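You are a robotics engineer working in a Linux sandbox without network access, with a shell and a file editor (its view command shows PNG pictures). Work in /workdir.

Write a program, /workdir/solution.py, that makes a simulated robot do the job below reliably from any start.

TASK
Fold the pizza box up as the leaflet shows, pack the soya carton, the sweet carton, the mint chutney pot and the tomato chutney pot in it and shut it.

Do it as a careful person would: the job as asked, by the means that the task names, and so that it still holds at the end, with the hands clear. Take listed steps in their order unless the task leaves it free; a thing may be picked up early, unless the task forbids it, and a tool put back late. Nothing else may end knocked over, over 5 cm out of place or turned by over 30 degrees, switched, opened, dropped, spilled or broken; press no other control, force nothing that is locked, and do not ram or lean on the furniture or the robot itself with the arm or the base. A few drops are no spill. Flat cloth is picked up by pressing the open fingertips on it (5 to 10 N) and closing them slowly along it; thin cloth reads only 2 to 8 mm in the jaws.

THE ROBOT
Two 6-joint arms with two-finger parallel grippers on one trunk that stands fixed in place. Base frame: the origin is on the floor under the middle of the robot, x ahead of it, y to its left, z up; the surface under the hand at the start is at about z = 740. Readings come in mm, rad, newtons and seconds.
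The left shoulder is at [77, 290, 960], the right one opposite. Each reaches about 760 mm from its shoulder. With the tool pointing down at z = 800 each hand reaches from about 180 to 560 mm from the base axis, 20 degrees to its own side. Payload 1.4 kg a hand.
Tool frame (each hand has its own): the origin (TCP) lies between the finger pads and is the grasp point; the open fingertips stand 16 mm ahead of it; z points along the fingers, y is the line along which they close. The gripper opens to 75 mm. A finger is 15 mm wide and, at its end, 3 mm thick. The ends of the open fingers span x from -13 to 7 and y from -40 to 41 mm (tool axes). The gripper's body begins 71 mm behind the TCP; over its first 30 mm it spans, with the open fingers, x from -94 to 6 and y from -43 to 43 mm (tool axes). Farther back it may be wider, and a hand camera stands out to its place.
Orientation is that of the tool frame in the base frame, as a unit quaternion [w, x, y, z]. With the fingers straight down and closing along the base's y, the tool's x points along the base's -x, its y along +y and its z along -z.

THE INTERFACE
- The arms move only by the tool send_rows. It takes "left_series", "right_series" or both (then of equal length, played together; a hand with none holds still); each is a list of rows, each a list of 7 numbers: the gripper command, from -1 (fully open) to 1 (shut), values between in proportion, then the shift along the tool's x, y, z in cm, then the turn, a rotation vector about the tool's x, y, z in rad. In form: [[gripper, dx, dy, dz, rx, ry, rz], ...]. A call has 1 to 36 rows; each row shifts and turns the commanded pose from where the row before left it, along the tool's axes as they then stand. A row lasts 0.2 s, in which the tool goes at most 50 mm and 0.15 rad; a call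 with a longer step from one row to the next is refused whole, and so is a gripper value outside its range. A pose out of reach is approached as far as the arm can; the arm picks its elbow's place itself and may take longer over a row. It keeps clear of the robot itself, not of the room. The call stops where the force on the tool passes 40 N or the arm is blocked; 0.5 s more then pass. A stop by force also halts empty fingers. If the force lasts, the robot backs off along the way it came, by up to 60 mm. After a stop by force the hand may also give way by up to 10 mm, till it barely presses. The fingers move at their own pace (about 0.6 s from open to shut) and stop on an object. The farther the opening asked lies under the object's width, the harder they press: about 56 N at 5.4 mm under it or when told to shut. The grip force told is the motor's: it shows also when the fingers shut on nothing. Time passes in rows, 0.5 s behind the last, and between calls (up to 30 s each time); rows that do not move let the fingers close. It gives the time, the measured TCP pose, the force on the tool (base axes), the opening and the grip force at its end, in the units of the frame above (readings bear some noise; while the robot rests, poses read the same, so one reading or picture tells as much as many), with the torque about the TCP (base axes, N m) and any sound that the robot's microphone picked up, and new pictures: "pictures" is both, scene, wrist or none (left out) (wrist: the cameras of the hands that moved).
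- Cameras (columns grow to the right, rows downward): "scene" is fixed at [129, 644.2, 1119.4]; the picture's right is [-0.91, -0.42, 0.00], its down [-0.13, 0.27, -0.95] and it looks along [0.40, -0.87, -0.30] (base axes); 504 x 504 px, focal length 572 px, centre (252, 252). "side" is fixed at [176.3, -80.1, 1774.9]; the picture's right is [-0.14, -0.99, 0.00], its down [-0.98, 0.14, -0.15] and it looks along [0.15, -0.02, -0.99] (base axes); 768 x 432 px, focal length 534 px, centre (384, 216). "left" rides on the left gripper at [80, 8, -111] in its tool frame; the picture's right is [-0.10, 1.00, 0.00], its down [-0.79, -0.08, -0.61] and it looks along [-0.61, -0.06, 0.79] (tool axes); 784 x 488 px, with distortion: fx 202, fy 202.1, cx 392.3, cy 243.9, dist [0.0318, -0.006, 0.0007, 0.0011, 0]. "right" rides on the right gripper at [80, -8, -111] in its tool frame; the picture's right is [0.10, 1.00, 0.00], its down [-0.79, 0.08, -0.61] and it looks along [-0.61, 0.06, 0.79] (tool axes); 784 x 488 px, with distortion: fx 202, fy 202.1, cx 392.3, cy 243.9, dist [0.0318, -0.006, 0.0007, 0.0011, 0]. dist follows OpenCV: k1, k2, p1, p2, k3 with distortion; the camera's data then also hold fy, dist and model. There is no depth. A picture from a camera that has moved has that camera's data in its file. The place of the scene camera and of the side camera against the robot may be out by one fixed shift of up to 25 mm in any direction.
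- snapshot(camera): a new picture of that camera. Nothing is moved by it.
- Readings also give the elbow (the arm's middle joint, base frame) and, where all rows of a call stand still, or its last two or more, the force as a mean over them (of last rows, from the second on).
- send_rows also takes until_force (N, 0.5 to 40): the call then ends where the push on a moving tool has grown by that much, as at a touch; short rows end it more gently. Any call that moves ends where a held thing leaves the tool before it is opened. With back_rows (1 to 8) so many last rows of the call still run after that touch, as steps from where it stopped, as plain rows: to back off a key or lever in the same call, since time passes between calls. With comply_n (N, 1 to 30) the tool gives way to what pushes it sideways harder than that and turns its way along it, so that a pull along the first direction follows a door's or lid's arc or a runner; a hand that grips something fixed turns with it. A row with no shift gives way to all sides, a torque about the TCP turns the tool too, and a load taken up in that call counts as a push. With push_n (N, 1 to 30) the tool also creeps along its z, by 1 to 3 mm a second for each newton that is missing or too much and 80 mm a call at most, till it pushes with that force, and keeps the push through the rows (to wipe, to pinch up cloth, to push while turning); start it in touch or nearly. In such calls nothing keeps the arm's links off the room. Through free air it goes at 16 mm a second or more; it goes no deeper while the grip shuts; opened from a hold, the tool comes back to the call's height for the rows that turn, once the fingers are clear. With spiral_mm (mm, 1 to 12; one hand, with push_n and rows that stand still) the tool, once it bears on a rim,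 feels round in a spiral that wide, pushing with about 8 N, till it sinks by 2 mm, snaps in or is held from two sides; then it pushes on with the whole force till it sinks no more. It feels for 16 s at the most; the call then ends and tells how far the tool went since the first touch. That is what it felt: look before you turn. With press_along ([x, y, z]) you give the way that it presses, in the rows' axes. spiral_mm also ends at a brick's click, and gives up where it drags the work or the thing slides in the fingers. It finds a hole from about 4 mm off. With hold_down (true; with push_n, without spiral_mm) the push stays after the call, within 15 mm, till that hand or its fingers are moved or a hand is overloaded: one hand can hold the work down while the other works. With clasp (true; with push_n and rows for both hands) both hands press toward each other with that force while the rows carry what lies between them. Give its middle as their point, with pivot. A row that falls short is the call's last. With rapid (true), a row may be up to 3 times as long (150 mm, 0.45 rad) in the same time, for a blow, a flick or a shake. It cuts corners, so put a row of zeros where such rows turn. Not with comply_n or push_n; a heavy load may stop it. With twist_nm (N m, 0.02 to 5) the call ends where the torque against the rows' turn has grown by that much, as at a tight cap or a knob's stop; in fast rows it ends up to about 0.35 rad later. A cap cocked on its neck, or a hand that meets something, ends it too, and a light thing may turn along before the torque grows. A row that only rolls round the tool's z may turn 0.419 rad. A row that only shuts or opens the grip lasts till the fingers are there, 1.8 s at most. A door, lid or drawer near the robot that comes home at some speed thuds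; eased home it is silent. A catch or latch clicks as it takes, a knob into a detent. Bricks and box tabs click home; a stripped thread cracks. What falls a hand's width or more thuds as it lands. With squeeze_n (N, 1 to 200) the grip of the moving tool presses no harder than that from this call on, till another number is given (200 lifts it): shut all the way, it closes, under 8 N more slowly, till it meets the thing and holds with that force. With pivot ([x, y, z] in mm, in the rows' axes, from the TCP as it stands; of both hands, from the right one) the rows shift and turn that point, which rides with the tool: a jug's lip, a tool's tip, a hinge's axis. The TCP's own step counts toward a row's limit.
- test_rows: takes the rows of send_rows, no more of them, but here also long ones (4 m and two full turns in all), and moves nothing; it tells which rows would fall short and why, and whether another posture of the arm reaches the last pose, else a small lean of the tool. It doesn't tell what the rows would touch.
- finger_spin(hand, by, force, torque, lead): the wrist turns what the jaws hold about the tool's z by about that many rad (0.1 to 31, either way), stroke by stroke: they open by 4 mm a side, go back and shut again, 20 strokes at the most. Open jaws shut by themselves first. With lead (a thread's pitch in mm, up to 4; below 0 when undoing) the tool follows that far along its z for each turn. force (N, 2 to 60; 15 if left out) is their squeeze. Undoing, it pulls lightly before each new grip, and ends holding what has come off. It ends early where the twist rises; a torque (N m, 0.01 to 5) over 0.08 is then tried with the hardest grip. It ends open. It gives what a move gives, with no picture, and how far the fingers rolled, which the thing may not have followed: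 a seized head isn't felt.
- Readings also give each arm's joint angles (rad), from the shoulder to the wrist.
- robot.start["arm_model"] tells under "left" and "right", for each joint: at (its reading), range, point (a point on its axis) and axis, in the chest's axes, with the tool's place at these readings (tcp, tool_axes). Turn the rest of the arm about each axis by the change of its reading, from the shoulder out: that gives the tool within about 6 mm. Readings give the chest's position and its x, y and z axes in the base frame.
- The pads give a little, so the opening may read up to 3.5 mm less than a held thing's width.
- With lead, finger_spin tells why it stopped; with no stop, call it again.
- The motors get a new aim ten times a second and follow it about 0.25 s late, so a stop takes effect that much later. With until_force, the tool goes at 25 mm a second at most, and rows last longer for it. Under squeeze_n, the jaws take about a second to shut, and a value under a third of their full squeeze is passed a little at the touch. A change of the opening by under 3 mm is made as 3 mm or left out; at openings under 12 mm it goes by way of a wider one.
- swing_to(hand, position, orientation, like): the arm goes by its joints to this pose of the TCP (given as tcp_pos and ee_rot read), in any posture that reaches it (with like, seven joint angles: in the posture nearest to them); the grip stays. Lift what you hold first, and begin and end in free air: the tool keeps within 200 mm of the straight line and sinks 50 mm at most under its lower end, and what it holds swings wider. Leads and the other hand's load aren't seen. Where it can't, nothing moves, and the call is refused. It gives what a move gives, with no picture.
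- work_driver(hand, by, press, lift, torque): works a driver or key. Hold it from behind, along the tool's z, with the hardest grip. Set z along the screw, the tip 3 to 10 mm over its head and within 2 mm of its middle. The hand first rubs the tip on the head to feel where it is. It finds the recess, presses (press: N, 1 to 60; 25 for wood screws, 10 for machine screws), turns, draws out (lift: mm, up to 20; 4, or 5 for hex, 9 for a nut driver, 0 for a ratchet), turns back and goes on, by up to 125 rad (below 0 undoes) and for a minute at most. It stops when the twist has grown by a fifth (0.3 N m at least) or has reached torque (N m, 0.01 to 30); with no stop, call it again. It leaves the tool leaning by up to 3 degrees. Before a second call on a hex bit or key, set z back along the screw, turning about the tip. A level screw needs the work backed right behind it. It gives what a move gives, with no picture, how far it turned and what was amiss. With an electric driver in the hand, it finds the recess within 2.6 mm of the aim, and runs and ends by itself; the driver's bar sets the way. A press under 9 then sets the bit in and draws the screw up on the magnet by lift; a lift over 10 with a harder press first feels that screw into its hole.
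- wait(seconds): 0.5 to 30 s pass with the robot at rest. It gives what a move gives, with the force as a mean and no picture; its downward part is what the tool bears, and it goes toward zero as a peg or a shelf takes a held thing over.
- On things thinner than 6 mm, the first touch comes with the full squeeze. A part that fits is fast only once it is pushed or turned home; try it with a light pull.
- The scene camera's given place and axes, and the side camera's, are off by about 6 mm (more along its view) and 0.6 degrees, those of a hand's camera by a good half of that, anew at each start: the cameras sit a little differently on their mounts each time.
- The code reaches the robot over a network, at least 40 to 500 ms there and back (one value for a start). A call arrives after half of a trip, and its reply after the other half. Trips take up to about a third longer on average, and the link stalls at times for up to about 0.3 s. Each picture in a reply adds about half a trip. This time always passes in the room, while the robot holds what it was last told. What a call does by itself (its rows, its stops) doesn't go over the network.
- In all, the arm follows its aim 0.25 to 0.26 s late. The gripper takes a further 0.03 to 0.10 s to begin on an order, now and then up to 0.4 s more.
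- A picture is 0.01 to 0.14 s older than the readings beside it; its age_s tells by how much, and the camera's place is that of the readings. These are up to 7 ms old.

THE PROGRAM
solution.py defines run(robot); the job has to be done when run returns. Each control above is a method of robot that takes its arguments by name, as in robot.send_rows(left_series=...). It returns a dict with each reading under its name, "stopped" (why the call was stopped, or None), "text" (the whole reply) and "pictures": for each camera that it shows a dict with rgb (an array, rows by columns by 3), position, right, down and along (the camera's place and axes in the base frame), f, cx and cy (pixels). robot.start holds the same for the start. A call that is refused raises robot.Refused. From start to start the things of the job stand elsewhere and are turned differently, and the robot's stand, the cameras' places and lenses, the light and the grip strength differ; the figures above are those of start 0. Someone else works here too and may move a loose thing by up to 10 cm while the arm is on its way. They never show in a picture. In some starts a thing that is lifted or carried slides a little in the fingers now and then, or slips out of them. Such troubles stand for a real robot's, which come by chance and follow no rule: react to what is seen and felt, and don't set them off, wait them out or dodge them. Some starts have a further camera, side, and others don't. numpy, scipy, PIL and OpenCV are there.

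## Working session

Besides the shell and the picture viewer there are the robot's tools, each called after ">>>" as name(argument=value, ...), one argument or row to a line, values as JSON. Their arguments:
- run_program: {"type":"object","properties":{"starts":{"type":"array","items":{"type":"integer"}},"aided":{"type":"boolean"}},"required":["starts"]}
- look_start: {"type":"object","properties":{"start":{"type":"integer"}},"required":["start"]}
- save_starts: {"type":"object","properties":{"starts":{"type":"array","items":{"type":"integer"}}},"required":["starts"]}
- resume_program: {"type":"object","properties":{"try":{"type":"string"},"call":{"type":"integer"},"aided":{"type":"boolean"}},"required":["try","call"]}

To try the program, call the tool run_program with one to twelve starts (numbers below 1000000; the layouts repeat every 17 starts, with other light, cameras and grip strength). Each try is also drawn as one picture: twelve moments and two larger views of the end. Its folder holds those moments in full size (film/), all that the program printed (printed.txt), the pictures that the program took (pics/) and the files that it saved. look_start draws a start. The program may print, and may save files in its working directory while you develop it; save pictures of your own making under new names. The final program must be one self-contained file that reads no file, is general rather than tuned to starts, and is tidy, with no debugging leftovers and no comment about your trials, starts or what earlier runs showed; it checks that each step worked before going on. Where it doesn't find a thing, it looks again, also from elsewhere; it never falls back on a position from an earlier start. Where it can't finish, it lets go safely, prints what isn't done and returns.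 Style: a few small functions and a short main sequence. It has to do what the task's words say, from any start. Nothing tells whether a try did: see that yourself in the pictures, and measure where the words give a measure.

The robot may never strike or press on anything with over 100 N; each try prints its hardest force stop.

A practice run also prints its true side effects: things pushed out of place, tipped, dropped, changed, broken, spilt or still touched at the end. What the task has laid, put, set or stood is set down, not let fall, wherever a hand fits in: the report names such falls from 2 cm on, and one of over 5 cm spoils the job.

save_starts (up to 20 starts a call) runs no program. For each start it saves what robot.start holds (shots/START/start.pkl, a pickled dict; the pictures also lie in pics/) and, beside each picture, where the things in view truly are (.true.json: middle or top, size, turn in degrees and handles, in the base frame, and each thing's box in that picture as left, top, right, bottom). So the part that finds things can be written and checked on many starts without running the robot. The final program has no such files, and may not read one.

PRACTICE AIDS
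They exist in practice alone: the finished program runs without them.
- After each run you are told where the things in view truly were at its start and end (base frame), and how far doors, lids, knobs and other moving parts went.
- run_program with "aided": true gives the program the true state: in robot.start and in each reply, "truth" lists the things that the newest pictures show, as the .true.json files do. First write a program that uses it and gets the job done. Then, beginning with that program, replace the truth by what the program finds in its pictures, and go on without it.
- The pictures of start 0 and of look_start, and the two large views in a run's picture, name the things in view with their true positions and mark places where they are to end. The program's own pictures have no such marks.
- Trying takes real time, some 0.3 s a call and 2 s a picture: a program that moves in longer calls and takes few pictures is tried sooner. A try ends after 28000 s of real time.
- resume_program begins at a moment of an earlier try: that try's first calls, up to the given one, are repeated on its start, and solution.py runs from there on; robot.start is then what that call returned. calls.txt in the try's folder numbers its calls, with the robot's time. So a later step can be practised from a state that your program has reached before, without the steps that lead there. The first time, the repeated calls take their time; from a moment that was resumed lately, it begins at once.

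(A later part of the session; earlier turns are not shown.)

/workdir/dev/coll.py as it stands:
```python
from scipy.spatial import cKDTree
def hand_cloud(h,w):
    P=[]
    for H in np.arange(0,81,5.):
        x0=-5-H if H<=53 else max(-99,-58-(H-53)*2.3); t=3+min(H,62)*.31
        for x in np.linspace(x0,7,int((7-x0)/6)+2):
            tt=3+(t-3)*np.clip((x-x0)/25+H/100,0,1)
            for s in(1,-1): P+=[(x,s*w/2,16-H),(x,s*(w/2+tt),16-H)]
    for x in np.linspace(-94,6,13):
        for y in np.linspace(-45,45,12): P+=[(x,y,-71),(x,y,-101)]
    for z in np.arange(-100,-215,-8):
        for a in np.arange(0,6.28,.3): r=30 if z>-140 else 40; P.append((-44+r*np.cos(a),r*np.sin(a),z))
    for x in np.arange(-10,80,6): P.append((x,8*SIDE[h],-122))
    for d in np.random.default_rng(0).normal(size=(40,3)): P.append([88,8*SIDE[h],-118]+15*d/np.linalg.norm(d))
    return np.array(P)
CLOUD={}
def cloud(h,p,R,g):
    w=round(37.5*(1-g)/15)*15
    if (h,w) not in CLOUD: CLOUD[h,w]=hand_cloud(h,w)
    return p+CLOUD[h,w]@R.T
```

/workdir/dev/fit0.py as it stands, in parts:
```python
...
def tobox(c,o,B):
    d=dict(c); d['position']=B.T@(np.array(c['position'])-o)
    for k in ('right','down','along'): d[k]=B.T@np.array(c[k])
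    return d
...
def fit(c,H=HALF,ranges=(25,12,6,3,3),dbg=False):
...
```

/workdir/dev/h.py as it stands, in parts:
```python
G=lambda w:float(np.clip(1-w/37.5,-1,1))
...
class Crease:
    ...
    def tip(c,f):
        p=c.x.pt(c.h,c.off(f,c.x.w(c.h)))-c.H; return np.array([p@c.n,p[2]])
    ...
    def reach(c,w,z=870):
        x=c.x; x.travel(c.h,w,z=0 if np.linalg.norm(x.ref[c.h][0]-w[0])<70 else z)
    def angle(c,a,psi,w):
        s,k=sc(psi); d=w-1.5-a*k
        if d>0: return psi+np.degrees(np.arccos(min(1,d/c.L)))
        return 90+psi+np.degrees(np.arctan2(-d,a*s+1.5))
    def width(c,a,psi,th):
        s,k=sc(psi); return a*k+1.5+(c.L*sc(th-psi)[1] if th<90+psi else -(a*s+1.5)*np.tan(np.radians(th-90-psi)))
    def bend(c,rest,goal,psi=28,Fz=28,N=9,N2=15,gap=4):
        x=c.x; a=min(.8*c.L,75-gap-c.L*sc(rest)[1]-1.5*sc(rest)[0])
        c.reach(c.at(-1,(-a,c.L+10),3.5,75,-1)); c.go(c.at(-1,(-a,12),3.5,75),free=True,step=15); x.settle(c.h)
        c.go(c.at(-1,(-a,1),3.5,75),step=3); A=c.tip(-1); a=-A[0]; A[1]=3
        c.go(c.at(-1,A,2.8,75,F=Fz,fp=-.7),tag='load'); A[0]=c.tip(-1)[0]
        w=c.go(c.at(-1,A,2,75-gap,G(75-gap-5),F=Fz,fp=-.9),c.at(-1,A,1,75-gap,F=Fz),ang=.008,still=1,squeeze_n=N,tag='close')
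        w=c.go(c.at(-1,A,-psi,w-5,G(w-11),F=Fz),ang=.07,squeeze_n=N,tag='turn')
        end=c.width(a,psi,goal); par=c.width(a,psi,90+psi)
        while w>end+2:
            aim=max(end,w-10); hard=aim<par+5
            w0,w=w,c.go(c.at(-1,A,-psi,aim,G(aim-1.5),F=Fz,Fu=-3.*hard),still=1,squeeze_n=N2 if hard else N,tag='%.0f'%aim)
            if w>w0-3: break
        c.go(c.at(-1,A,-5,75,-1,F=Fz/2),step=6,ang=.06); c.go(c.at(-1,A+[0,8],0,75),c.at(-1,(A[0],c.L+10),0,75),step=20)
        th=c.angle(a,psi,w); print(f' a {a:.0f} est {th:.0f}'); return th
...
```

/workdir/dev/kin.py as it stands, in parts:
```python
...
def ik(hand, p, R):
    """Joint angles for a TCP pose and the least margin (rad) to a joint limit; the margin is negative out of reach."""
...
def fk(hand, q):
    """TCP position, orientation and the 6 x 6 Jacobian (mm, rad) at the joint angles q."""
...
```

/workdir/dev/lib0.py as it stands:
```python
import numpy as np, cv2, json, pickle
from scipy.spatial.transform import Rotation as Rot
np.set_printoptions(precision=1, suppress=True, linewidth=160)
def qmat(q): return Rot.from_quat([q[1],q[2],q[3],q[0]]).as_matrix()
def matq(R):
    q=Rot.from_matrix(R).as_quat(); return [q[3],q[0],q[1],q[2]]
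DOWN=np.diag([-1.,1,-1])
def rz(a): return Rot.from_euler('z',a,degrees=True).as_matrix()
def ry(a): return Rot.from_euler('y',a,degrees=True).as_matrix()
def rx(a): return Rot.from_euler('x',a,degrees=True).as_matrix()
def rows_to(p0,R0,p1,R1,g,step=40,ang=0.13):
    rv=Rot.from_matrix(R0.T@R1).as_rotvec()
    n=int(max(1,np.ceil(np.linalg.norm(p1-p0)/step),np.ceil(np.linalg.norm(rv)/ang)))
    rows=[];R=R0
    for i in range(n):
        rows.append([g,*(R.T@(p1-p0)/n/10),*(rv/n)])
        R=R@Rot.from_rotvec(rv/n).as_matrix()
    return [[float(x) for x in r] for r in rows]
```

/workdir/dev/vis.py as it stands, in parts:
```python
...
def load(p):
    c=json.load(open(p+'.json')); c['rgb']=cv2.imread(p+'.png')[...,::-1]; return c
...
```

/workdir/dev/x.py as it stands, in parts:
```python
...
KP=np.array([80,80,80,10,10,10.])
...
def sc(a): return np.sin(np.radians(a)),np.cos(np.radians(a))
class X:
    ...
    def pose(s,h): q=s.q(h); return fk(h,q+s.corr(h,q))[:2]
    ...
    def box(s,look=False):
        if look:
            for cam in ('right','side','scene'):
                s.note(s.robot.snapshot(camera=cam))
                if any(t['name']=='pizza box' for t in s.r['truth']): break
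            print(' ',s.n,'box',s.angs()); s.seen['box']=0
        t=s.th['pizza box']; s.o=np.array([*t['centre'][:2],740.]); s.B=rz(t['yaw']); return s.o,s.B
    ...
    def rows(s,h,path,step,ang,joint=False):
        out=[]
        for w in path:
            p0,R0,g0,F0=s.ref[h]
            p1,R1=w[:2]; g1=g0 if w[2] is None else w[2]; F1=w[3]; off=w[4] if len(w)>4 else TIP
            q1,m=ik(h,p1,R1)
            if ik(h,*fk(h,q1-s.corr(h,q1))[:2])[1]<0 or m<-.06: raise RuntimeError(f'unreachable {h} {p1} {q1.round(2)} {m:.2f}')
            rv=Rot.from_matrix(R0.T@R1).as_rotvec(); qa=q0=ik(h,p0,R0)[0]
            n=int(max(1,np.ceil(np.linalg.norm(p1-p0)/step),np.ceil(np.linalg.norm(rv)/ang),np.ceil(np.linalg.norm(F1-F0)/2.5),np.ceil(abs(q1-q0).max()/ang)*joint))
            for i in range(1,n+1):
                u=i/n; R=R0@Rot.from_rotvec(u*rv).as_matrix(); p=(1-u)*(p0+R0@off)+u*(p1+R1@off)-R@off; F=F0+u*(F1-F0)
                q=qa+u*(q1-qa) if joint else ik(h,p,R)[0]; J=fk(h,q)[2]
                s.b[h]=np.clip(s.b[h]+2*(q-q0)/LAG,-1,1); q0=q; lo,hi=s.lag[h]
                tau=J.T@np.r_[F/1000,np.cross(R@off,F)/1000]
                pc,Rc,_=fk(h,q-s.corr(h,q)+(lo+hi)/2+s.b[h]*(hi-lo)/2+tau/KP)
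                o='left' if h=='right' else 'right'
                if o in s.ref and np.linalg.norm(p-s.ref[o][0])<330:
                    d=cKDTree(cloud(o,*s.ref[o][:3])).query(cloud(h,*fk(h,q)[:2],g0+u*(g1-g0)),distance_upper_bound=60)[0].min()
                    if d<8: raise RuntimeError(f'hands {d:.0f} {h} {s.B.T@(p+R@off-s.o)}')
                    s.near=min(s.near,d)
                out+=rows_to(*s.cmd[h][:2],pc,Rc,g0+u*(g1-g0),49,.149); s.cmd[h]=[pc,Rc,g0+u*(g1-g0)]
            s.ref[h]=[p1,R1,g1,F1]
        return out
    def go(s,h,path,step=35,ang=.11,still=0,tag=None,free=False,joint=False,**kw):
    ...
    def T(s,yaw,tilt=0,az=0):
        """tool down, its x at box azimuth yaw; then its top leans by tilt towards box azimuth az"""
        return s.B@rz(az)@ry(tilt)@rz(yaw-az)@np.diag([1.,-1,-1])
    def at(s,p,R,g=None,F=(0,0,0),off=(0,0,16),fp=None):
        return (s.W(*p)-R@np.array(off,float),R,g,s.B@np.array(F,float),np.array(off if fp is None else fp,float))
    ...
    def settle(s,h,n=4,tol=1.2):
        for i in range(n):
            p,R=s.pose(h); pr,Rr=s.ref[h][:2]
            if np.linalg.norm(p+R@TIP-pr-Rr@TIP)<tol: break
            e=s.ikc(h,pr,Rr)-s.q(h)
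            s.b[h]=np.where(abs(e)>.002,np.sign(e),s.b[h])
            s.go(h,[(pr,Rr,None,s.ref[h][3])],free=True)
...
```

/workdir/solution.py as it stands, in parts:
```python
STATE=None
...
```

>>> run_program(
  starts=[3],
  aided=true,
)

```text
start 3: the program ran to its end; ended at 53 s after 31 calls; force stops 0; side effects: none; picture: runs/025_start3/film.png
truly, at the start (base frame, mm): pizza box middle [412.0, -172.0, 741.0], turned -166.0 degrees; soya carton middle [458.0, 156.0, 764.0], turned -88.0 degrees; pizza box inside top [413.0, -173.0, 743.0], turned -166.0 degrees; sweet carton middle [537.0, 159.0, 760.0], turned -88.0 degrees; mint chutney pot middle [305.0, 152.0, 763.0], turned -88.0 degrees; tomato chutney pot middle [380.0, 154.0, 763.0], turned -88.0 degrees; pizza box right front ear middle [276.0, -84.0, 741.0], turned to -0.0 degrees (shut 90.0, open 0.0); pizza box front wall middle [385.0, -58.0, 741.0], turned to -0.0 degrees (shut 90.0, open 0.0); pizza box wall top middle [378.0, -30.0, 741.0], turned to -0.0 degrees (shut 90.0, open 0.0); pizza box inner wall middle [372.0, -3.0, 741.0], turned to 0.0 degrees (shut 90.0, open 0.0); pizza box right side middle [304.0, -198.0, 741.0], turned to 0.0 degrees (shut 90.0, open 0.0); pizza box left front ear middle [493.0, -31.0, 741.0], turned to -0.0 degrees (shut 90.0, open 0.0); pizza box left side middle [521.0, -145.0, 741.0], turned to 0.0 degrees (shut 90.0, open 0.0); pizza box right back ear middle [331.0, -311.0, 741.0], turned to 0.0 degrees (shut 90.0, open 0.0); pizza box back wall middle [440.0, -285.0, 741.0], turned to -0.0 degrees (shut 90.0, open 0.0); snack board middle [420.0, 155.0, 744.0], turned -88.0 degrees
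truly, at the end (base frame, mm): pizza box middle [408.0, -172.0, 741.0], turned -166.0 degrees; soya carton middle [458.0, 156.0, 764.0], turned -88.0 degrees; pizza box inside top [408.0, -173.0, 743.0], turned -166.0 degrees; sweet carton middle [537.0, 159.0, 760.0], turned -88.0 degrees; mint chutney pot middle [305.0, 152.0, 763.0], turned -88.0 degrees; tomato chutney pot middle [380.0, 154.0, 763.0], turned -88.0 degrees; pizza box right side middle [299.0, -198.0, 743.0], turned to 3.8 degrees (shut 90.0, open 0.0); pizza box right back ear middle [327.0, -311.0, 743.0], turned to 0.0 degrees (shut 90.0, open 0.0); pizza box right front ear middle [271.0, -84.0, 743.0], turned to 0.1 degrees (shut 90.0, open 0.0); pizza box back wall middle [436.0, -285.0, 741.0], turned to 0.0 degrees (shut 90.0, open 0.0); pizza box front wall middle [380.0, -58.0, 742.0], turned to 0.1 degrees (shut 90.0, open 0.0); pizza box wall top middle [373.0, -31.0, 742.0], turned to 0.0 degrees (shut 90.0, open 0.0); pizza box right lid wing middle [364.0, -421.0, 742.0], turned to 0.0 degrees (shut 90.0, open 0.0); pizza box inner wall middle [366.0, -4.0, 742.0], turned to 0.0 degrees (shut 90.0, open 0.0); pizza box left side middle [516.0, -145.0, 742.0], turned to 0.1 degrees (shut 90.0, open 0.0); pizza box lid middle [462.0, -393.0, 741.0], turned to -0.0 degrees (shut 90.0, open 0.0)
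truly, parts that move: pizza box right front ear turns from 90 (shut) to 0 (open) degrees: -0 at the start, -0 to 0.1 on the way, 0.1 at the end; pizza box front wall turns from 90 (shut) to 0 (open) degrees: -0 at the start, -0 to 0.1 on the way, 0.1 at the end; pizza box wall top turns from 90 (shut) to 0 (open) degrees: -0 at the start, -0 to -0 on the way, 0 at the end; pizza box inner wall turns from 90 (shut) to 0 (open) degrees: 0 at the start, 0 to 0 on the way, 0 at the end; pizza box right side turns from 90 (shut) to 0 (open) degrees: 0 at the start, 0 to 3.8 on the way, 3.8 at the end; pizza box left front ear turns from 90 (shut) to 0 (open) degrees: -0 at the start, -0 to 0.1 on the way, 0.1 at the end; pizza box left side turns from 90 (shut) to 0 (open) degrees: 0 at the start, -0.1 to 0.1 on the way, 0.1 at the end; pizza box right back ear turns from 90 (shut) to 0 (open) degrees: 0 at the start, 0 to 0 on the way, 0 at the end
```

```bash
cd /workdir && ./pr
```

```text
runs/025_start3
load  -22.2 2.7 | 51.9 -0.5 w 74.2 0 
close -15.7 0.2 | 51.8 0.9 w 67.5 0  lbe=0.5
turn  -23.2 -0.7 | 26.6 24.8 w 56.0 0 
46    -23.6 -1.2 | 14.5 18.6 w 43.0 0 
33    -23.7 -1.2 | 3.0 12.7 w 30.1 0 
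20    -24.3 -1.8 | -9.8 5.6 w 16.4 0 
10    -25.0 -2.4 | -17.7 1.4 w 8.2 0 
 a 22 est 165
  18 box 
load  -12.9 -1.2 | 61.6 -1.9 w 74.5 0 
close -8.9 -0.5 | 58.3 -1.1 w 67.2 0  box[ 3.  0. -0.  0.  0.]
turn  -16.5 2.7 | 33.3 27.6 w 55.7 0  rs=3.8
46    -16.7 2.8 | 21.2 22.0 w 42.5 0 
32    -16.8 2.5 | 9.2 15.9 w 29.3 0 
19    -17.7 2.1 | -3.6 9.2 w 15.8 0 
10    -18.0 2.3 | -11.5 5.6 w 7.2 0 
 a 21 est 166
  31 box 
```

```bash
cd /workdir && cat dev/vis.py tmp/b.py; ls runs/025_start3/pics | head; python3 - <<'E'
import pickle
L=pickle.load(open('runs/025_start3/log.pkl','rb'))
print([ (l['n'],l['r'].get('t')) for l in L][:12]); print(L[10]['r']['text'][:900])
E
head -22 runs/025_start3/calls.txt | tail -8
```

```text
import cv2, numpy as np, json
def load(p):
    c=json.load(open(p+'.json')); c['rgb']=cv2.imread(p+'.png')[...,::-1]; return c
def project(c,P):
    P=np.asarray(P,float)-c['position']
    z=P@np.array(c['along']); z=np.where(z>1,z,np.nan)
    x=P@np.array(c['right'])/z; y=P@np.array(c['down'])/z
    if 'dist' in c:
        k1,k2,p1,p2,k3=c['dist']; r2=x*x+y*y; r2=np.where(r2<5.5,r2,np.nan)
        k=1+r2*(k1+r2*(k2+r2*k3))
        x,y=x*k+2*p1*x*y+p2*(r2+2*x*x), y*k+p1*(r2+2*y*y)+2*p2*x*y
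    return np.stack([c['f']*x+c['cx']-.5,c.get('fy',c['f'])*y+c['cy']-.5],-1)
def plane(c,o,u,v,nu,nv):
    U,V=np.meshgrid(np.arange(nu),np.arange(nv))
    P=np.array(o)+U[...,None]*np.array(u)+V[...,None]*np.array(v)
    m=np.nan_to_num(project(c,P),nan=-10).astype(np.float32)
    return cv2.remap(np.ascontiguousarray(c['rgb']),m[...,0],m[...,1],cv2.INTER_CUBIC)
import sys; sys.path.insert(0,'/workdir/dev')
from fit0 import *
np.set_printoptions(precision=2)
out=pickle.load(open('tmp/cal.pkl','rb'))
def grav(h,q):
    # gravity torques with rough masses
    s=SIDE[h]; links = (([0, 0, -s], [60, 300 * s, 960]), ([0, 1, 0], [20, 0, 0]), ([0, 1, 0], [0, 0, 264]),
             ([0, 1, 0], [-60, 0, 245]), ([-s, 0, 0], [0, 0, 74]), ([0, 1, 0], [0, 0, 0]))
    p,R,J=fk(h,q)
    def U(q):
        p, R, pts = np.zeros(3), np.eye(3), []
        for a,(ax,of) in zip(q,links):
            p=p+R@of; pts.append(p); R=R@Rot.from_rotvec(a*np.array(ax,float)).as_matrix()
        R = R @ np.array([[1, 0, 0], [0, 0, -s], [0, s, 0]])
        return 9.81e-3*(1.47*(pts[1]+pts[2])[2]/2+.98*(pts[2]+pts[3])[2]/2+.47*(pts[3]+pts[4])[2]/2+.4*pts[4][2]+.75*(p+R@[10,0,70])[2])
    return -np.array([(U(q+e*1e-4)-U(q-e*1e-4))/2e-4 for e in np.eye(6)])
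if __name__=='__main__':
  for (run,h),(o,B,D) in out.items():
    print(run,h)
    for d in D:
        c0=d['c0']; C0=np.array([c0['right'],c0['down'],c0['along']]).T; u,_,vt=np.linalg.svd(C0); C0=u@vt
        C=B@np.array([d['d'][k] for k in('right','down','along')]).T; u,_,vt=np.linalg.svd(C); C=u@vt; pc=o+B@d['d']['position']
        Rt=C@C0.T@d['R']; pt=pc-Rt@d['R'].T@(c0['position']-d['p'])
        q=ik(h,d['p'],d['R'])[0]; J=fk(h,q)[2]
        dq=np.linalg.solve(J,np.r_[pt-d['p'],Rot.from_matrix(Rt@d['R'].T).as_rotvec()])
        sd=np.sqrt(np.diag(d['cov']))
        if sd[:3].max()<1.5: print('dp',(pt-d['p']).round(1),'dq',np.degrees(dq).round(1),'g',grav(h,q).round(1)[1:],'E',(1e3*(ik(h,*d['cmd'][:2])[0]-q)).round().astype(int))
000_left.json
000_left.png
000_right.json
000_right.png
000_scene.json
000_scene.png
000_side.json
000_side.png
022_right.json
022_right.png
[(0, 0.0), (1, 1.1), (2, 2.6), (3, 7.4), (4, 8.8), (5, 9.6), (6, 10.4), (7, 11.2), (8, 12.6), (9, 15.8), (10, 17.6), (11, 19.8)]
t: 17.6
left_tcp_pos: [259.8, 330.3, 962.0]
left_ee_rot: [-0.034, -0.132, 0.991, -0.011]
left_force: [1.9, 1.1, 0.0]
left_ft_torque: [0.02, 0.05, -0.02]
left_gripper_width: 75.0
left_grip_force: 0.0
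left_joint angles: [-0.183, -0.035, 0.0, 1.944, 1.299, 1.553, 0.08]
left_elbow: [70.9, 302.0, 1224.0]
right_tcp_pos: [512.0, -164.4, 757.5]
right_ee_rot: [0.021, 0.782, -0.623, 0.009]
right_force: [1.1, 1.5, 25.4]
right_ft_torque: [-0.18, 0.78, -0.03]
right_gripper_width: 67.5
right_grip_force: 0.0
right_joint angles: [0.396, 1.056, 0.0, 1.134, 0.979, 1.606, -1.398]
right_elbow: [290.9, -204.1, 1090.2]
right joints allow a turn about the tool's z of: [3.491, -0.524]
chest position: [-0.7, 0.1, 960.0]
chest axes: [[1.0, 0.0, 0.0004], [0.0, 1.0, -0.0002], [-0.0004, 0.0002, 1.0]]
15 25.0 s send_rows
16 27.0 s send_rows
17 29.4 s send_rows
18 29.5 s snapshot
19 33.7 s send_rows
20 35.1 s send_rows
21 36.5 s send_rows
22 39.5 s send_rows
```

```bash
cd /workdir && cat > dev/e5.py <<'E'
def run(robot):
    x=X(robot); h='right'; out=[]
    def pic(tag):
        p=x.r['pictures'][h]; out.append((tag,x.n,{k:v for k,v in p.items()},x.o.copy(),x.B.copy()))
    for sd,H in ((-1,(-86.5,20)),(1,(86.5,20)),(-1,(-82,240)),(1,(82,240))):
        c=Crease(x,h,H,90-90*sd,90,50); A=np.array([-21,3.]); t=-4
        c.reach(c.at(-1,A+[0,12],t,75,-1)); x.settle(h)
        c.go(c.at(-1,A+[0,5],t,75),still=2,pictures='wrist',step=3,tag='air'); pic('air')
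        c.go(c.at(-1,A-[0,3],t,75),still=2,pictures='wrist',step=3,tag='touch'); pic('touch')
        for F,Fu in ((8,0),(18,0),(28,0),(28,5),(28,-5),(12,0)):
            c.go(c.at(-1,A,t,75,F=F,Fu=Fu),still=2,pictures='wrist',tag=f'{F},{Fu}'); pic((F,Fu))
        c.go(c.at(-1,A+[0,15],t,75))
    pickle.dump(out,open('pics.pkl','wb'))
E
./mk e5
```

```text
(no output)
```

>>> run_program(
  starts=[3],
  aided=true,
)

```text
start 3: the program ran to its end; ended at 93 s after 56 calls; force stops 0; side effects: snack box lid is still touched; picture: runs/026_start3/film.png
truly, at the start (base frame, mm): pizza box middle [412.0, -172.0, 741.0], turned -166.0 degrees; soya carton middle [458.0, 156.0, 764.0], turned -88.0 degrees; pizza box inside top [413.0, -173.0, 743.0], turned -166.0 degrees; sweet carton middle [537.0, 159.0, 760.0], turned -88.0 degrees; mint chutney pot middle [305.0, 152.0, 763.0], turned -88.0 degrees; tomato chutney pot middle [380.0, 154.0, 763.0], turned -88.0 degrees; pizza box right front ear middle [276.0, -84.0, 741.0], turned to -0.0 degrees (shut 90.0, open 0.0); pizza box front wall middle [385.0, -58.0, 741.0], turned to -0.0 degrees (shut 90.0, open 0.0); pizza box wall top middle [378.0, -30.0, 741.0], turned to -0.0 degrees (shut 90.0, open 0.0); pizza box inner wall middle [372.0, -3.0, 741.0], turned to 0.0 degrees (shut 90.0, open 0.0); pizza box right side middle [304.0, -198.0, 741.0], turned to 0.0 degrees (shut 90.0, open 0.0); pizza box left front ear middle [493.0, -31.0, 741.0], turned to -0.0 degrees (shut 90.0, open 0.0); pizza box left side middle [521.0, -145.0, 741.0], turned to 0.0 degrees (shut 90.0, open 0.0); pizza box right back ear middle [331.0, -311.0, 741.0], turned to 0.0 degrees (shut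 90.0, open 0.0); pizza box back wall middle [440.0, -285.0, 741.0], turned to -0.0 degrees (shut 90.0, open 0.0); snack board middle [420.0, 155.0, 744.0], turned -88.0 degrees
truly, at the end (base frame, mm): pizza box middle [412.0, -172.0, 742.0], turned -166.0 degrees; soya carton middle [458.0, 156.0, 764.0], turned -88.0 degrees; pizza box inside top [413.0, -173.0, 743.0], turned -166.0 degrees; sweet carton middle [537.0, 159.0, 760.0], turned -88.0 degrees; mint chutney pot middle [305.0, 152.0, 763.0], turned -88.0 degrees; tomato chutney pot middle [380.0, 154.0, 763.0], turned -88.0 degrees; pizza box right lid wing middle [368.0, -421.0, 741.0], turned to 0.1 degrees (shut 90.0, open 0.0); pizza box lid middle [466.0, -393.0, 741.0], turned to 0.0 degrees (shut 90.0, open 0.0); pizza box right back ear middle [332.0, -311.0, 742.0], turned to 0.0 degrees (shut 90.0, open 0.0); pizza box lid flap middle [491.0, -497.0, 741.0], turned to 0.0 degrees (shut 90.0, open 0.0); pizza box back wall middle [440.0, -285.0, 741.0], turned to -0.0 degrees (shut 90.0, open 0.0); pizza box left lid wing middle [566.0, -373.0, 742.0], turned to 0.1 degrees (shut 90.0, open 0.0); pizza box right side middle [304.0, -198.0, 741.0], turned to 0.0 degrees (shut 90.0, open 0.0); pizza box left back ear middle [548.0, -258.0, 742.0], turned to 0.0 degrees (shut 90.0, open 0.0); pizza box left side middle [521.0, -145.0, 742.0], turned to 0.0 degrees (shut 90.0, open 0.0); snack board middle [420.0, 155.0, 744.0], turned -88.0 degrees
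truly, parts that move: pizza box right front ear turns from 90 (shut) to 0 (open) degrees: -0 at the start, -0 to -0 on the way, 0 at the end; pizza box front wall turns from 90 (shut) to 0 (open) degrees: -0 at the start, -0 to -0 on the way, 0 at the end; pizza box wall top turns from 90 (shut) to 0 (open) degrees: -0 at the start, -0 to -0 on the way, -0 at the end; pizza box inner wall turns from 90 (shut) to 0 (open) degrees: 0 at the start, 0 to 0 on the way, -0 at the end; pizza box right side turns from 90 (shut) to 0 (open) degrees: 0 at the start, 0 to 0 on the way, 0 at the end; pizza box left front ear turns from 90 (shut) to 0 (open) degrees: -0 at the start, -0 to -0 on the way, -0 at the end; pizza box left side turns from 90 (shut) to 0 (open) degrees: 0 at the start, 0 to 0 on the way, 0 at the end; pizza box right back ear turns from 90 (shut) to 0 (open) degrees: 0 at the start, 0 to 0 on the way, 0 at the end
```

```bash
cd /workdir && cat > tmp/e.py <<'E'
import sys; sys.path.insert(0,'/workdir/dev')
from fit0 import *
np.set_printoptions(precision=1)
exec(open('dev/coll.py').read()); STATE=None; exec(open('dev/x.py').read())
run=sys.argv[1]; P=pickle.load(open(run+'/pics.pkl','rb')); L={l['n']:l for l in pickle.load(open(run+'/log.pkl','rb'))}
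def ortho(C):
    u,_,vt=np.linalg.svd(C); return u@vt
h='right'; out=[]
for i,(tag,n,c0,o,B) in enumerate(P):
    l=L[n]; r=l['r']; st=pickle.loads(l['state']); x=X.__new__(X); x.__dict__.update(st); x.r=r
    t=[t for t in r['truth'] if t['name']=='pizza box']
    for k in('position','right','down','along'): c0[k]=np.array(c0[k],float)
    p,R=np.array(r[h+'_tcp_pos']),qmat(r[h+'_ee_rot']); pc,Rc=x.pose(h)
    C0=ortho(np.array([c0['right'],c0['down'],c0['along']]).T); c=dict(c0); c['position']=pc+Rc@R.T@(c0['position']-p)
    for k in('right','down','along'): c[k]=Rc@R.T@c0[k]
    d,v,res,I,_,cov,_=fit(tobox(c,o,B),ranges=(10,6,3,3))
    C=B@ortho(np.array([d[k] for k in('right','down','along')]).T); pcam=o+B@d['position']
    Rt=C@C0.T@R; pt=pcam-Rt@R.T@(c0['position']-p)
    q=x.q(h); J=fk(h,q)[2]; dq=np.linalg.solve(J,np.r_[pt-pc,Rot.from_matrix(Rt@Rc.T).as_rotvec()])
    sg=(-1,1)[(i//8)%2]; off=np.array([0,-sg*37.5*1,16])*[1,1,1]; cs=np.sign((rz(90)@[0,-1,0])@np.array([sg,0,0])); off=np.array([0,-cs*37.5,16])
    E=ik(h,*x.cmd[h][:2])[0]-q
    if tag=='air': dq0=dq; t0=B.T@(pt+Rt@off-o); r0=B.T@(pc+Rc@off-o); print('sd',np.sqrt(np.diag(cov))[:3],'true',t0,'read',r0,'tilt',B.T@Rt[:,2]*57.3,B.T@Rc[:,2]*57.3)
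    print(f'{str(tag):9s} true',B.T@(pt+Rt@off-o)-t0,'read',B.T@(pc+Rc@off-o)-r0,'tilt',(B.T@Rt[:,2]*57.3)[:2],'dq',1e3*(dq-dq0),'tau',(E*KP).round(1),'F',(B.T@r[h+'_force']).round().astype(int))
    out.append((q,dq-dq0,E))
pickle.dump(out,open('tmp/flex.pkl','wb'))
E
python3 tmp/e.py runs/026_start3 | sed 's/  */ /g;s/\[ /[/g'
```

```text
Traceback (most recent call last):
  File "/workdir/tmp/e.py", line 5, in <module>
    run=sys.argv[1]; P=pickle.load(open(run+'/pics.pkl','rb')); L={l['n']:l for l in pickle.load(open(run+'/log.pkl','rb'))}
                                   ~~~~^^^^^^^^^^^^^^^^^^^^^^
FileNotFoundError: [Errno 2] No such file or directory: 'runs/026_start3/pics.pkl'
```

```bash
cd /workdir && ls -la runs/026_start3 | head; ls runs/026_start3/pics | wc -l; ls runs/026_start3/pics | tail -4; ./pr | tail -5; cat runs/026_start3/pics/0{05,06}_right.json 2>/dev/null | head -c 600
```

```text
total 1664
drwxr-xr-x  4 agent agent    4096 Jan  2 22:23 .
drwxr-xr-x 28 agent agent    4096 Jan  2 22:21 ..
-rw-r--r--  1 agent agent    1104 Jan  1  1970 calls.txt
drwxr-xr-x  2 agent agent    4096 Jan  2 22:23 film
-rw-r--r--  1 agent agent 1034149 Jan  1  1970 film.png
-rw-r--r--  1 agent agent  620865 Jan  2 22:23 log.pkl
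drwxr-xr-x  2 agent agent    4096 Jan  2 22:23 pics
-rw-r--r--  1 agent agent    7979 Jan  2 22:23 printed.txt
-rw-r--r--  1 agent agent   15226 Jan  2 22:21 solution.py
70
070_right.json
070_right.png
071_right.json
071_right.png
    ~~~~~~^^^^^^^^^^^^^^^^^^^^^^^^^^^^^^^^^^^^^^^^^^^^^^^^^^^^^
  File "solution.py", line 108, in note
    if 'out of reach' in k: raise RuntimeError('short')
                            ^^^^^^^^^^^^^^^^^^^^^^^^^^^
RuntimeError: short
```

```bash
cd /workdir && ./pr | grep '##'; ./pr | tail -16 | head -6; python3 - <<'E'
s=open('tmp/e.py').read()
s=s.replace("P=pickle.load(open(run+'/pics.pkl','rb')); L={l['n']:l for l in pickle.load(open(run+'/log.pkl','rb'))}","""L={l['n']:l for l in pickle.load(open(run+'/log.pkl','rb'))}
tags=['air','touch',8,18,28,'28+5','28-5',12]*4; fs=[f[:-4] for f in sorted(glob.glob(run+'/pics/*_right.png'))][1:]; P=[]; n=0
for tag,f in zip(tags,fs):
    c=load(f); e={m:np.linalg.norm(qmat(l['r']['right_ee_rot']).T@(np.array(c['position'])-l['r']['right_tcp_pos'])-[80,-8,-111]) for m,l in L.items() if m>n and 'right_ee_rot' in l['r'] and 'picture' in l['r']['text']}
    n=min(e); st=pickle.loads(L[n]['state']); P.append((tag,n,c,st['o'],st['B']))""")
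open('tmp/e.py','w').write(s)
E
python3 tmp/e.py runs/026_start3 | sed 's/  */ /g;s/\[ /[/g'
```

```text
  ## right hand out of reach, approached as far as the arm can : row 4 (row 4: joint 6 at its end (1 is at the shoulder); short by 10.0 mm and 0.035 rad)
 line 257, in run
    try: _run(robot)
         ~~~~^^^^^^^
  File "solution.py", line 251, in run
    c.go(c.at(-1,A,t,75,F=F,Fu=Fu),still=2,pictures='wrist',tag=f'{F},{Fu}'); pic((F,Fu))
    ~~~~^^^^^^^^^^^^^^^^^^^^^^^^^^^^^^^^^^^^^^^^^^^^^^^^^^^^^^^^^^^^^^^^^^^^Traceback (most recent call last):
  File "/workdir/tmp/e.py", line 9, in <module>
    n=min(e); st=pickle.loads(L[n]['state']); P.append((tag,n,c,st['o'],st['B']))
ValueError: min() iterable argument is empty
```

```bash
cd /workdir && sed -i "s/ and 'picture' in l\['r'\]\['text'\]}/}/; s/n=min(e); st/n=min(m for m in e if e[m]<min(e.values())+.15); st/" tmp/e.py && python3 tmp/e.py runs/026_start3 | sed 's/  */ /g;s/\[ /[/g'
```

```text
Traceback (most recent call last):
  File "/workdir/tmp/e.py", line 9, in <module>
    n=min(m for m in e if e[m]<min(e.values())+.15); st=pickle.loads(L[n]['state']); P.append((tag,n,c,st['o'],st['B']))
ValueError: min() iterable argument is empty
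```

```bash
cd /workdir && python3 - <<'E'
s=open('tmp/e.py').read()
a=s.index("for tag,f in zip"); b=s.index("def ortho")
s=s[:a]+"""M={m:l for m,l in L.items() if 'right_ee_rot' in l['r']}
def loc(c,l): return qmat(l['r']['right_ee_rot']).T@(np.array(c['position'])-l['r']['right_tcp_pos'])
m0=loc(load(run+'/pics/000_right'),L[0])
for tag,f in zip(tags,fs):
    c=load(f); n=min(M,key=lambda m:np.linalg.norm(loc(c,M[m])-m0)); st=pickle.loads(L[n]['state']); P.append((tag,n,c,st['o'],st['B']))
print([p[1] for p in P])
"""+s[b:]
open('tmp/e.py','w').write(s)
E
python3 tmp/e.py runs/026_start3 | sed 's/  */ /g;s/\[ /[/g'
```

```text
[8, 9, 10, 11, 12, 13, 14, 10, 22, 24, 29, 25, 26, 27, 28, 29, 36, 37, 38, 39, 40, 41, 42, 43, 50, 51, 52, 53, 54, 55, 56]
sd [1. 0.8 1. ] true [-63.1 16.2 17.3] read [-66.4 18.8 10.3] tilt [-5.5 -0. -57. ] [-4.3 0.1 -57.1]
air true [0. 0. 0.] read [0. 0. 0.] tilt [-5.5 -0. ] dq [0. 0. 0. 0. 0. 0.] tau [0.1 1.2 -0.2 -0.1 0. -0. ] F [2 1 2]
touch true [-2.4 0.2 -7.6] read [-1.8 -0.1 -7. ] tilt [-5.7 -0.1] dq [-1.3 6. -8.4 5.1 -1. -1.1] tau [0.1 1.4 0.3 -0. 0. -0. ] F [3 1 2]
8 true [-2.3 -0. -7.7] read [-1.3 -0.8 -8.2] tilt [-5.8 -0. ] dq [-0.1 1.9 -4.2 1.4 5. 1.1] tau [0.2 3.1 1.8 -0.1 -0.2 0. ] F [3 0 6]
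18 true [-2.2 -0.3 -7.5] read [-0.5 -1.3 -8.8] tilt [-5.8 -0.1] dq [-0.2 1. -6.3 2.1 6.6 1.8] tau [0.1 7.3 3.4 -0.3 -0.6 0. ] F [-1 1 16]
28 true [-2.4 0.2 -8. ] read [0.2 -1.6 -9.9] tilt [-5.7 0. ] dq [-1.9 0.3 -7.3 1.3 7.8 0.5] tau [0. 11.2 5.6 -0.6 -1. 0.1] F [1 1 26]
28+5 true [-2.4 0.3 -7.2] read [-1.7 -1.8 -9.7] tilt [-5.9 -0. ] dq [-1.3 -4.5 0.5 2.2 8.9 0.5] tau [-0. 10.1 4. -1.8 -0.9 -0.1] F [6 0 26]
28-5 true [-2.3 0.4 -8. ] read [6. -1.4 -10.9] tilt [-5.6 -0. ] dq [-4. 2.2 -19.1 -5.4 7.9 -0.5] tau [0.1 12.3 6.9 0.6 -1.1 0.3] F [-6 1 26]
12 true [-2.7 0.5 -7.6] read [-1.3 -0.8 -8.2] tilt [-5.8 -0. ] dq [-1.5 2.9 -6.6 2.4 5. 0.8] tau [0.2 3.1 1.8 -0.1 -0.2 0. ] F [3 0 6]
sd [0.9 0.7 0.8] true [69.6 19.4 10.8] read [70.7 20.5 5. ] tilt [4.6 0.6 -57.1] [5.2 0.6 -57.1]
air true [0. 0. 0.] read [0. 0. 0.] tilt [4.6 0.6] dq [0. 0. 0. 0. 0. 0.] tau [0.1 0.5 0.1 -0.1 0. -0. ] F [2 2 1]
touch true [0.7 -0.3 -2.6] read [-0. -0.4 -2.4] tilt [4.7 0.5] dq [0.7 -0.1 1.6 0.2 0.5 1. ] tau [0.1 1.9 1.4 -0.1 -0.3 -0. ] F [0 0 7]
8 true [0.2 0.4 -2.5] read [0.4 -0.3 -2.8] tilt [4.6 0.7] dq [0.7 -0.2 0.2 0.4 5.4 -0.2] tau [0.2 3. 2. -0.1 -0.5 -0. ] F [1 0 11]
18 true [-0.1 -0.2 -2.1] read [1.2 -1.1 -2.9] tilt [4.3 0.8] dq [1.4 -1.5 0.3 -3.3 8. 4.3] tau [-0. 4.8 2.8 -0. -0.8 -0.1] F [-1 -1 18]
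28 true [-0.1 -0.2 -2.5] read [5.2 -0.4 -4.6] tilt [4.4 0.8] dq [1.3 -3.1 -5.7 -7. 9.7 4.2] tau [-0.1 7.4 4.2 0. -1.3 -0.1] F [-1 1 24]
28+5 true [12.8 7.7 -40.5] read [9.6 1.2 -6.8] tilt [-0.5 -0.9] dq [-17.5 12.3 181.7 -317.7 4.3 -11.3] tau [0.1 7.8 6.2 1.2 -1.5 0.1] F [-3 0 25]
28-5 true [-0. 0.3 -2.4] read [-0.5 -1. -3.4] tilt [4.3 0.8] dq [2.4 -3.7 4.1 -0.7 9.7 2.6] tau [0.1 6.3 2.5 -1.1 -1. -0.3] F [6 0 26]
12 true [-0.3 -0.2 -2.5] read [0.4 -0.3 -2.8] tilt [4.3 0.7] dq [3.6 -1.7 3.4 -6.6 7.2 2.7] tau [0.2 3. 2. -0.1 -0.5 -0. ] F [1 0 11]
sd [0.4 0.3 0.4] true [-57.4 235.8 16.9] read [-58.8 239.9 8. ] tilt [-5.4 -0.7 -57. ] [-3.6 -0.3 -57.2]
air true [0. 0. 0.] read [0. 0. 0.] tilt [-5.4 -0.7] dq [0. 0. 0. 0. 0. 0.] tau [-0.3 1.6 -0.1 -0.1 -0. -0. ] F [3 -1 0]
touch true [1.8 -0.4 -6.4] read [1.9 -0.5 -6.4] tilt [-4.8 -0.8] dq [0.4 0.7 -0.7 0.5 1.2 -0.1] tau [-0.3 1.6 0.4 -0.2 -0. -0. ] F [0 0 3]
8 true [1.7 -0.3 -6.7] read [1.8 -1.6 -7.2] tilt [-4.8 -0.7] dq [-0.1 0.7 -1.7 0.3 6.1 0.2] tau [-0.4 3.7 2. -0.2 -0.4 0. ] F [4 -1 8]
18 true [0.9 -1.5 -8.1] read [2.7 -2.7 -8.4] tilt [-4. -0.8] dq [4.1 17.3 -31.5 21. 13.8 3. ] tau [-0.3 7.8 4.7 -0.3 -0.8 0. ] F [3 -1 18]
28 true [1.9 -0.5 -6.6] read [5.3 -4.6 -10.8] tilt [-4.8 -0.9] dq [-1.5 -4.2 -8.1 -1.9 11.7 -0.8] tau [-0.4 12.4 6.1 -0.3 -1.3 0. ] F [1 -1 28]
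28+5 true [0.9 -1.1 -7.9] read [0.9 -5.1 -9.3] tilt [-4.3 -0.5] dq [-1.1 15.5 -31.2 24.2 18.1 2.5] tau [0.2 11.8 4.2 -1.4 -1.6 -0.2] F [4 -1 28]
28-5 true [1. -1.2 -9. ] read [10.7 -4.9 -14. ] tilt [-3.8 -0.7] dq [6. 17.7 -54.4 20.6 17.9 1.9] tau [-1.2 13. 7.3 0.9 -1. 0.2] F [-5 0 26]
12 true [1.7 -0.7 -6.9] read [2.4 -2.2 -7.8] tilt [-4.9 -0.7] dq [0.7 2.2 -6. 2.2 8.3 -0.2] tau [-0.4 5.7 2.2 -0.1 -0.6 -0. ] F [2 -1 13]
sd [0.4 0.4 0.3] true [56.9 239.5 15.1] read [59.6 240.9 9.1] tilt [3. -0.1 -57.2] [3.8 0.2 -57.2]
air true [0. 0. 0.] read [0. 0. 0.] tilt [3. -0.1] dq [0. 0. 0. 0. 0. 0.] tau [-0.6 1.1 -0.7 0. -0.1 -0. ] F [1 -1 2]
touch true [-0.7 -0.2 -6.6] read [-0.3 0.5 -7. ] tilt [3.1 -0.1] dq [2.8 -0.2 -1.9 4. 0.4 3.6] tau [-0.6 1.2 0.1 -0. -0.1 -0. ] F [-1 0 3]
8 true [-0.9 -0.3 -6.8] read [0.9 -1.1 -7.6] tilt [3. -0.2] dq [3.3 -0.1 -2.5 -2.5 4.7 4.4] tau [-0.5 1.7 1.3 0.3 -0.2 -0.1] F [-2 1 6]
18 true [-0.6 -0.3 -6.9] read [1.7 -2.5 -8.4] tilt [2.9 -0.2] dq [1.6 -2.5 -1.1 -7.4 7.7 2.2] tau [-0.6 5.1 3.4 0.7 -0.4 -0.1] F [0 1 14]
28 true [-0.9 0.3 -6.2] read [4.5 -4.4 -10.1] tilt [3. -0.2] dq [1.9 -4.2 -10.4 -4.8 11.7 3.9] tau [-0.5 8.5 5.1 1. -0.7 -0.1] F [-2 1 22]
28+5 true [-0.6 0.1 -7.1] read [8.3 -5.8 -13.8] tilt [2.9 -0.3] dq [2.3 -14.1 -7.2 -15.3 10.2 -0.1] tau [-1.4 8.7 6.9 2.1 -0.3 0.1] F [-6 0 22]
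28-5 true [-0.9 -0.1 -6.5] read [1.2 -4.9 -9.7] tilt [2.9 -0.3] dq [-2.9 -4.8 -5.3 -2.7 11.2 4.4] tau [0.2 7.5 3.4 -0. -1.1 -0.3] F [3 1 24]
```

```bash
cd /workdir && python3 - <<'E'
import sys; sys.path.insert(0,'/workdir/dev')
from fit0 import *
np.set_printoptions(precision=2)
L={l['n']:l for l in pickle.load(open('runs/026_start3/log.pkl','rb'))}
KP=np.array([80,80,80,10,10,10.]); A=[];D=[]
def qe(n):
    r=L[n]['r']; q=ik('right',np.array(r['right_tcp_pos']),qmat(r['right_ee_rot']))[0]; return q,(ik('right',*pickle.loads(L[n]['state'])['cmd']['right'][:2])[0]-q)*KP
for n0 in (9,23,37,51):
    q0,t0=qe(n0)
    for n in range(n0+1,n0+6):
        if n in L and n!=56: q,t=qe(n); A.append(t-t0); D.append(1e3*(q-q0))
A=np.array(A);D=np.array(D)
for j in range(6):
    M=np.c_[A[:,j],np.tanh(A[:,j]/.1)]; c=np.linalg.lstsq(M,D[:,j],rcond=None)[0]; print(j+1,c,np.std(D[:,j]-M@c).round(1),np.std(D[:,j]).round(1))
E
python3 - <<'E'
s=open('/workdir/dev/h.py').read()
a=s.index("    def bend("); 
s=s[:a]+'''    def bend(c,rest,goal,psi=28,Fz=28,N=10,N2=15,gap=4):
        x=c.x; a=min(.8*c.L,75-gap-c.L*sc(rest)[1]-1.5*sc(rest)[0]); A=np.array([-a,3.])
        c.reach(c.at(-1,(-a,c.L+10),-.5,75,-1)); c.go(c.at(-1,(-a,10),-.5,75),free=True,step=15); x.settle(c.h)
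        c.go(c.at(-1,(-a,-1),-.5,75),step=3); A[0]=c.tip(-1)[0]; a=-A[0]
        c.go(c.at(-1,A,-.5,75,F=Fz),c.at(-1,A,2.7*(rest==0),75,F=Fz,fp=-.5 if rest==0 else -1),ang=.02,tag='load')
        w=c.go(c.at(-1,A,2.7*(rest==0),75-gap,G(75-gap-6),F=Fz,fp=-.5 if rest==0 else -1),still=2,squeeze_n=N,tag='close')
        w=c.go(c.at(-1,A,-4,w,G(w-6),F=Fz),c.at(-1,A,-psi,w-5,G(w-11),F=Fz),ang=.06,squeeze_n=N,tag='turn')
        end=c.width(a,psi,goal); par=c.width(a,psi,90+psi); f=lambda:x.r[c.h+'_grip_force']
        if rest==0: end=par+1
        while w>end+2 and f()>1:
            aim=max(end,w-10); hard=aim<par
            w0,w=w,c.go(c.at(-1,A,-psi,aim,G(aim),F=Fz,Fu=-3.*hard),still=1,squeeze_n=N2 if hard else N,tag='%.0f'%aim)
            if w>w0-3: break
        th=c.angle(a,psi,w)*(f()>1)
        c.go(c.at(-1,A,-5,75,-1,F=Fz/2),step=6,ang=.06); c.go(c.at(-1,A+[0,8],0,75),c.at(-1,(A[0],c.L+10),0,75),step=20)
        print(f' a {a:.0f} est {th:.0f}'); return th
    def fold(c,goal):
        rest=0; x=c.x
        c.yaw=max((c.az+90,c.az-90),key=lambda y:-abs(ik(c.h,*x.at(c.H,x.T(y))[:2])[0][5])); c.sg=np.sign((rz(c.yaw)@[0,-1,0])@c.n)
        for i in range(5):
            th=c.bend(rest,goal); c.x.box(True)
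            if th>goal-10 or rest: return
            rest=0 if th<85 else .57*th-10
'''
open('/workdir/dev/h.py','w').write(s)
s=open('/workdir/dev/x.py').read()
s=s.replace("+tau/KP)","+tau*(1/KP+FLEX))").replace("XS=[]","XS=[]\nFLEX=np.array([1,1,1.7,6,6,6])*1e-3")
open('/workdir/dev/x.py','w').write(s)
E
cd /workdir; ./mk e4
```

```text
1 [ 5.22 -1.77] 1.3 1.7
2 [0.65 0.78] 3.1 3.7
3 [ 1.63 -3.75] 3.3 4.5
4 [6.26 1.19] 3.3 6.5
5 [0.65 6.94] 2.7 2.7
6 [-2.17  0.55] 1.5 1.5
```

>>> run_program(
  starts=[3],
  aided=true,
)

```text
start 3: the program ran to its end; ended at 191 s after 123 calls; force stops 0; side effects: none; picture: runs/027_start3/film.png
truly, at the start (base frame, mm): pizza box middle [412.0, -172.0, 741.0], turned -166.0 degrees; soya carton middle [458.0, 156.0, 764.0], turned -88.0 degrees; pizza box inside top [413.0, -173.0, 743.0], turned -166.0 degrees; sweet carton middle [537.0, 159.0, 760.0], turned -88.0 degrees; mint chutney pot middle [305.0, 152.0, 763.0], turned -88.0 degrees; tomato chutney pot middle [380.0, 154.0, 763.0], turned -88.0 degrees; pizza box right front ear middle [276.0, -84.0, 741.0], turned to -0.0 degrees (shut 90.0, open 0.0); pizza box front wall middle [385.0, -58.0, 741.0], turned to -0.0 degrees (shut 90.0, open 0.0); pizza box wall top middle [378.0, -30.0, 741.0], turned to -0.0 degrees (shut 90.0, open 0.0); pizza box inner wall middle [372.0, -3.0, 741.0], turned to 0.0 degrees (shut 90.0, open 0.0); pizza box right side middle [304.0, -198.0, 741.0], turned to 0.0 degrees (shut 90.0, open 0.0); pizza box left front ear middle [493.0, -31.0, 741.0], turned to -0.0 degrees (shut 90.0, open 0.0); pizza box left side middle [521.0, -145.0, 741.0], turned to 0.0 degrees (shut 90.0, open 0.0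); pizza box right back ear middle [331.0, -311.0, 741.0], turned to 0.0 degrees (shut 90.0, open 0.0); pizza box back wall middle [440.0, -285.0, 741.0], turned to -0.0 degrees (shut 90.0, open 0.0); snack board middle [420.0, 155.0, 744.0], turned -88.0 degrees
truly, at the end (base frame, mm): pizza box middle [398.0, -174.0, 742.0], turned -166.0 degrees; soya carton middle [458.0, 156.0, 764.0], turned -88.0 degrees; pizza box inside top [398.0, -176.0, 743.0], turned -166.0 degrees; sweet carton middle [537.0, 159.0, 760.0], turned -88.0 degrees; mint chutney pot middle [305.0, 152.0, 763.0], turned -88.0 degrees; tomato chutney pot middle [380.0, 154.0, 763.0], turned -88.0 degrees; pizza box right side middle [291.0, -202.0, 749.0], turned to 17.2 degrees (shut 90.0, open 0.0); pizza box right back ear middle [319.0, -314.0, 749.0], turned to 0.0 degrees (shut 90.0, open 0.0); pizza box right front ear middle [262.0, -88.0, 749.0], turned to 0.0 degrees (shut 90.0, open 0.0); pizza box back wall middle [426.0, -287.0, 742.0], turned to 0.0 degrees (shut 90.0, open 0.0); pizza box front wall middle [369.0, -61.0, 742.0], turned to 0.0 degrees (shut 90.0, open 0.0); pizza box wall top middle [362.0, -34.0, 742.0], turned to -0.0 degrees (shut 90.0, open 0.0); pizza box right lid wing middle [356.0, -424.0, 742.0], turned to 0.0 degrees (shut 90.0, open 0.0); pizza box inner wall middle [355.0, -7.0, 742.0], turned to -0.0 degrees (shut 90.0, open 0.0); pizza box left side middle [506.0, -147.0, 742.0], turned to 0.0 degrees (shut 90.0, open 0.0); pizza box lid middle [454.0, -395.0, 742.0], turned to -0.0 degrees (shut 90.0, open 0.0)
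truly, parts that move: pizza box right front ear turns from 90 (shut) to 0 (open) degrees: -0 at the start, -0 to -0 on the way, 0 at the end; pizza box front wall turns from 90 (shut) to 0 (open) degrees: -0 at the start, -0 to 0.1 on the way, 0 at the end; pizza box wall top turns from 90 (shut) to 0 (open) degrees: -0 at the start, -0 to -0 on the way, -0 at the end; pizza box inner wall turns from 90 (shut) to 0 (open) degrees: 0 at the start, 0 to 0 on the way, -0 at the end; pizza box right side turns from 90 (shut) to 0 (open) degrees: 0 at the start, 0 to 40.9 on the way, 17.2 at the end; pizza box left front ear turns from 90 (shut) to 0 (open) degrees: -0 at the start, -0 to 0.3 on the way, 0.3 at the end; pizza box left side turns from 90 (shut) to 0 (open) degrees: 0 at the start, -0.1 to 0 on the way, 0 at the end; pizza box right back ear turns from 90 (shut) to 0 (open) degrees: 0 at the start, 0 to 0 on the way, 0 at the end
```

```bash
cd /workdir && ./pr
```

```text
runs/027_start3
load  -24.2 -2.2 | 49.9 -6.3 w 74.2 0  lbe=0.5
close -13.6 -0.9 | 49.7 -2.5 w 63.4 0 
turn  -18.0 -1.8 | 29.3 23.1 w 53.4 0 
 a 21 est 0
  15 box 
load  -23.9 -2.0 | 50.1 -6.2 w 74.1 0 
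close -16.4 -0.6 | 50.0 -2.7 w 66.5 0 
turn  -21.0 -2.8 | 29.1 23.3 w 56.5 0 
 a 21 est 0
  27 box 
load  -24.3 -2.2 | 49.7 -6.2 w 74.1 0 
close -14.4 -0.9 | 49.5 -2.6 w 64.0 0 
turn  -19.3 -2.5 | 27.9 22.5 w 53.4 0 
 a 21 est 0
  40 box 
load  -25.8 -3.0 | 48.0 -6.7 w 73.9 0 
close -18.0 -1.0 | 48.5 -2.8 w 66.5 0 
turn  -23.3 -2.6 | 25.7 23.4 w 55.5 0 
 a 22 est 0
  53 box 
load  -25.8 -2.5 | 48.1 -6.3 w 74.0 0 
close -18.4 -0.7 | 48.1 -2.7 w 66.5 0 
turn  -22.4 -2.1 | 27.2 24.4 w 56.3 0 
 a 23 est 0
  66 box 
load  -11.9 0.1 | 62.6 -1.2 w 74.5 0 
close -5.6 -2.4 | 63.2 -3.0 w 68.8 6  box[ 3.  0. -0.  0.  0.]
turn  -14.4 2.5 | 36.0 29.2 w 57.0 0 
 a 19 est 0
  76 box 
load  -16.0 0.1 | 58.9 -1.1 w 74.9 0 
close -12.0 -1.8 | 59.2 -2.4 w 71.2 6 
turn  -19.5 2.6 | 34.4 31.1 w 61.0 0  box[ 2. -0. -0.  0.  0.]
 a 22 est 0
  89 box 
load  -14.4 -1.0 | 59.8 -2.3 w 74.2 0 
close -8.4 -2.1 | 59.1 -2.6 w 67.5 6  box[ 2. -0. -0.  0.  0.]
turn  -17.4 2.7 | 33.3 29.9 w 57.6 0 
 a 21 est 0
  99 box 
load  -12.8 0.0 | 62.2 -1.0 w 75.0 0 
close -9.5 -1.2 | 61.5 -1.8 w 71.0 6  box[ 2.  0. -0.  0.  0.]
turn  -16.5 2.7 | 35.2 30.0 w 58.5 0 
 a 19 est 0
  111 box 
load  -13.4 0.6 | 59.2 -0.9 w 72.6 0 
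close -6.4 -2.0 | 59.9 -2.5 w 66.3 6  box[ 3. -1. -0.  0.  0.]
turn  -12.1 2.6 | 37.9 30.7 w 57.3 8  rs=39.0
47    -12.7 2.6 | 36.3 31.8 w 57.0 7  rs=40.9
 a 20 est 69
  123 box  rs=17.2
```

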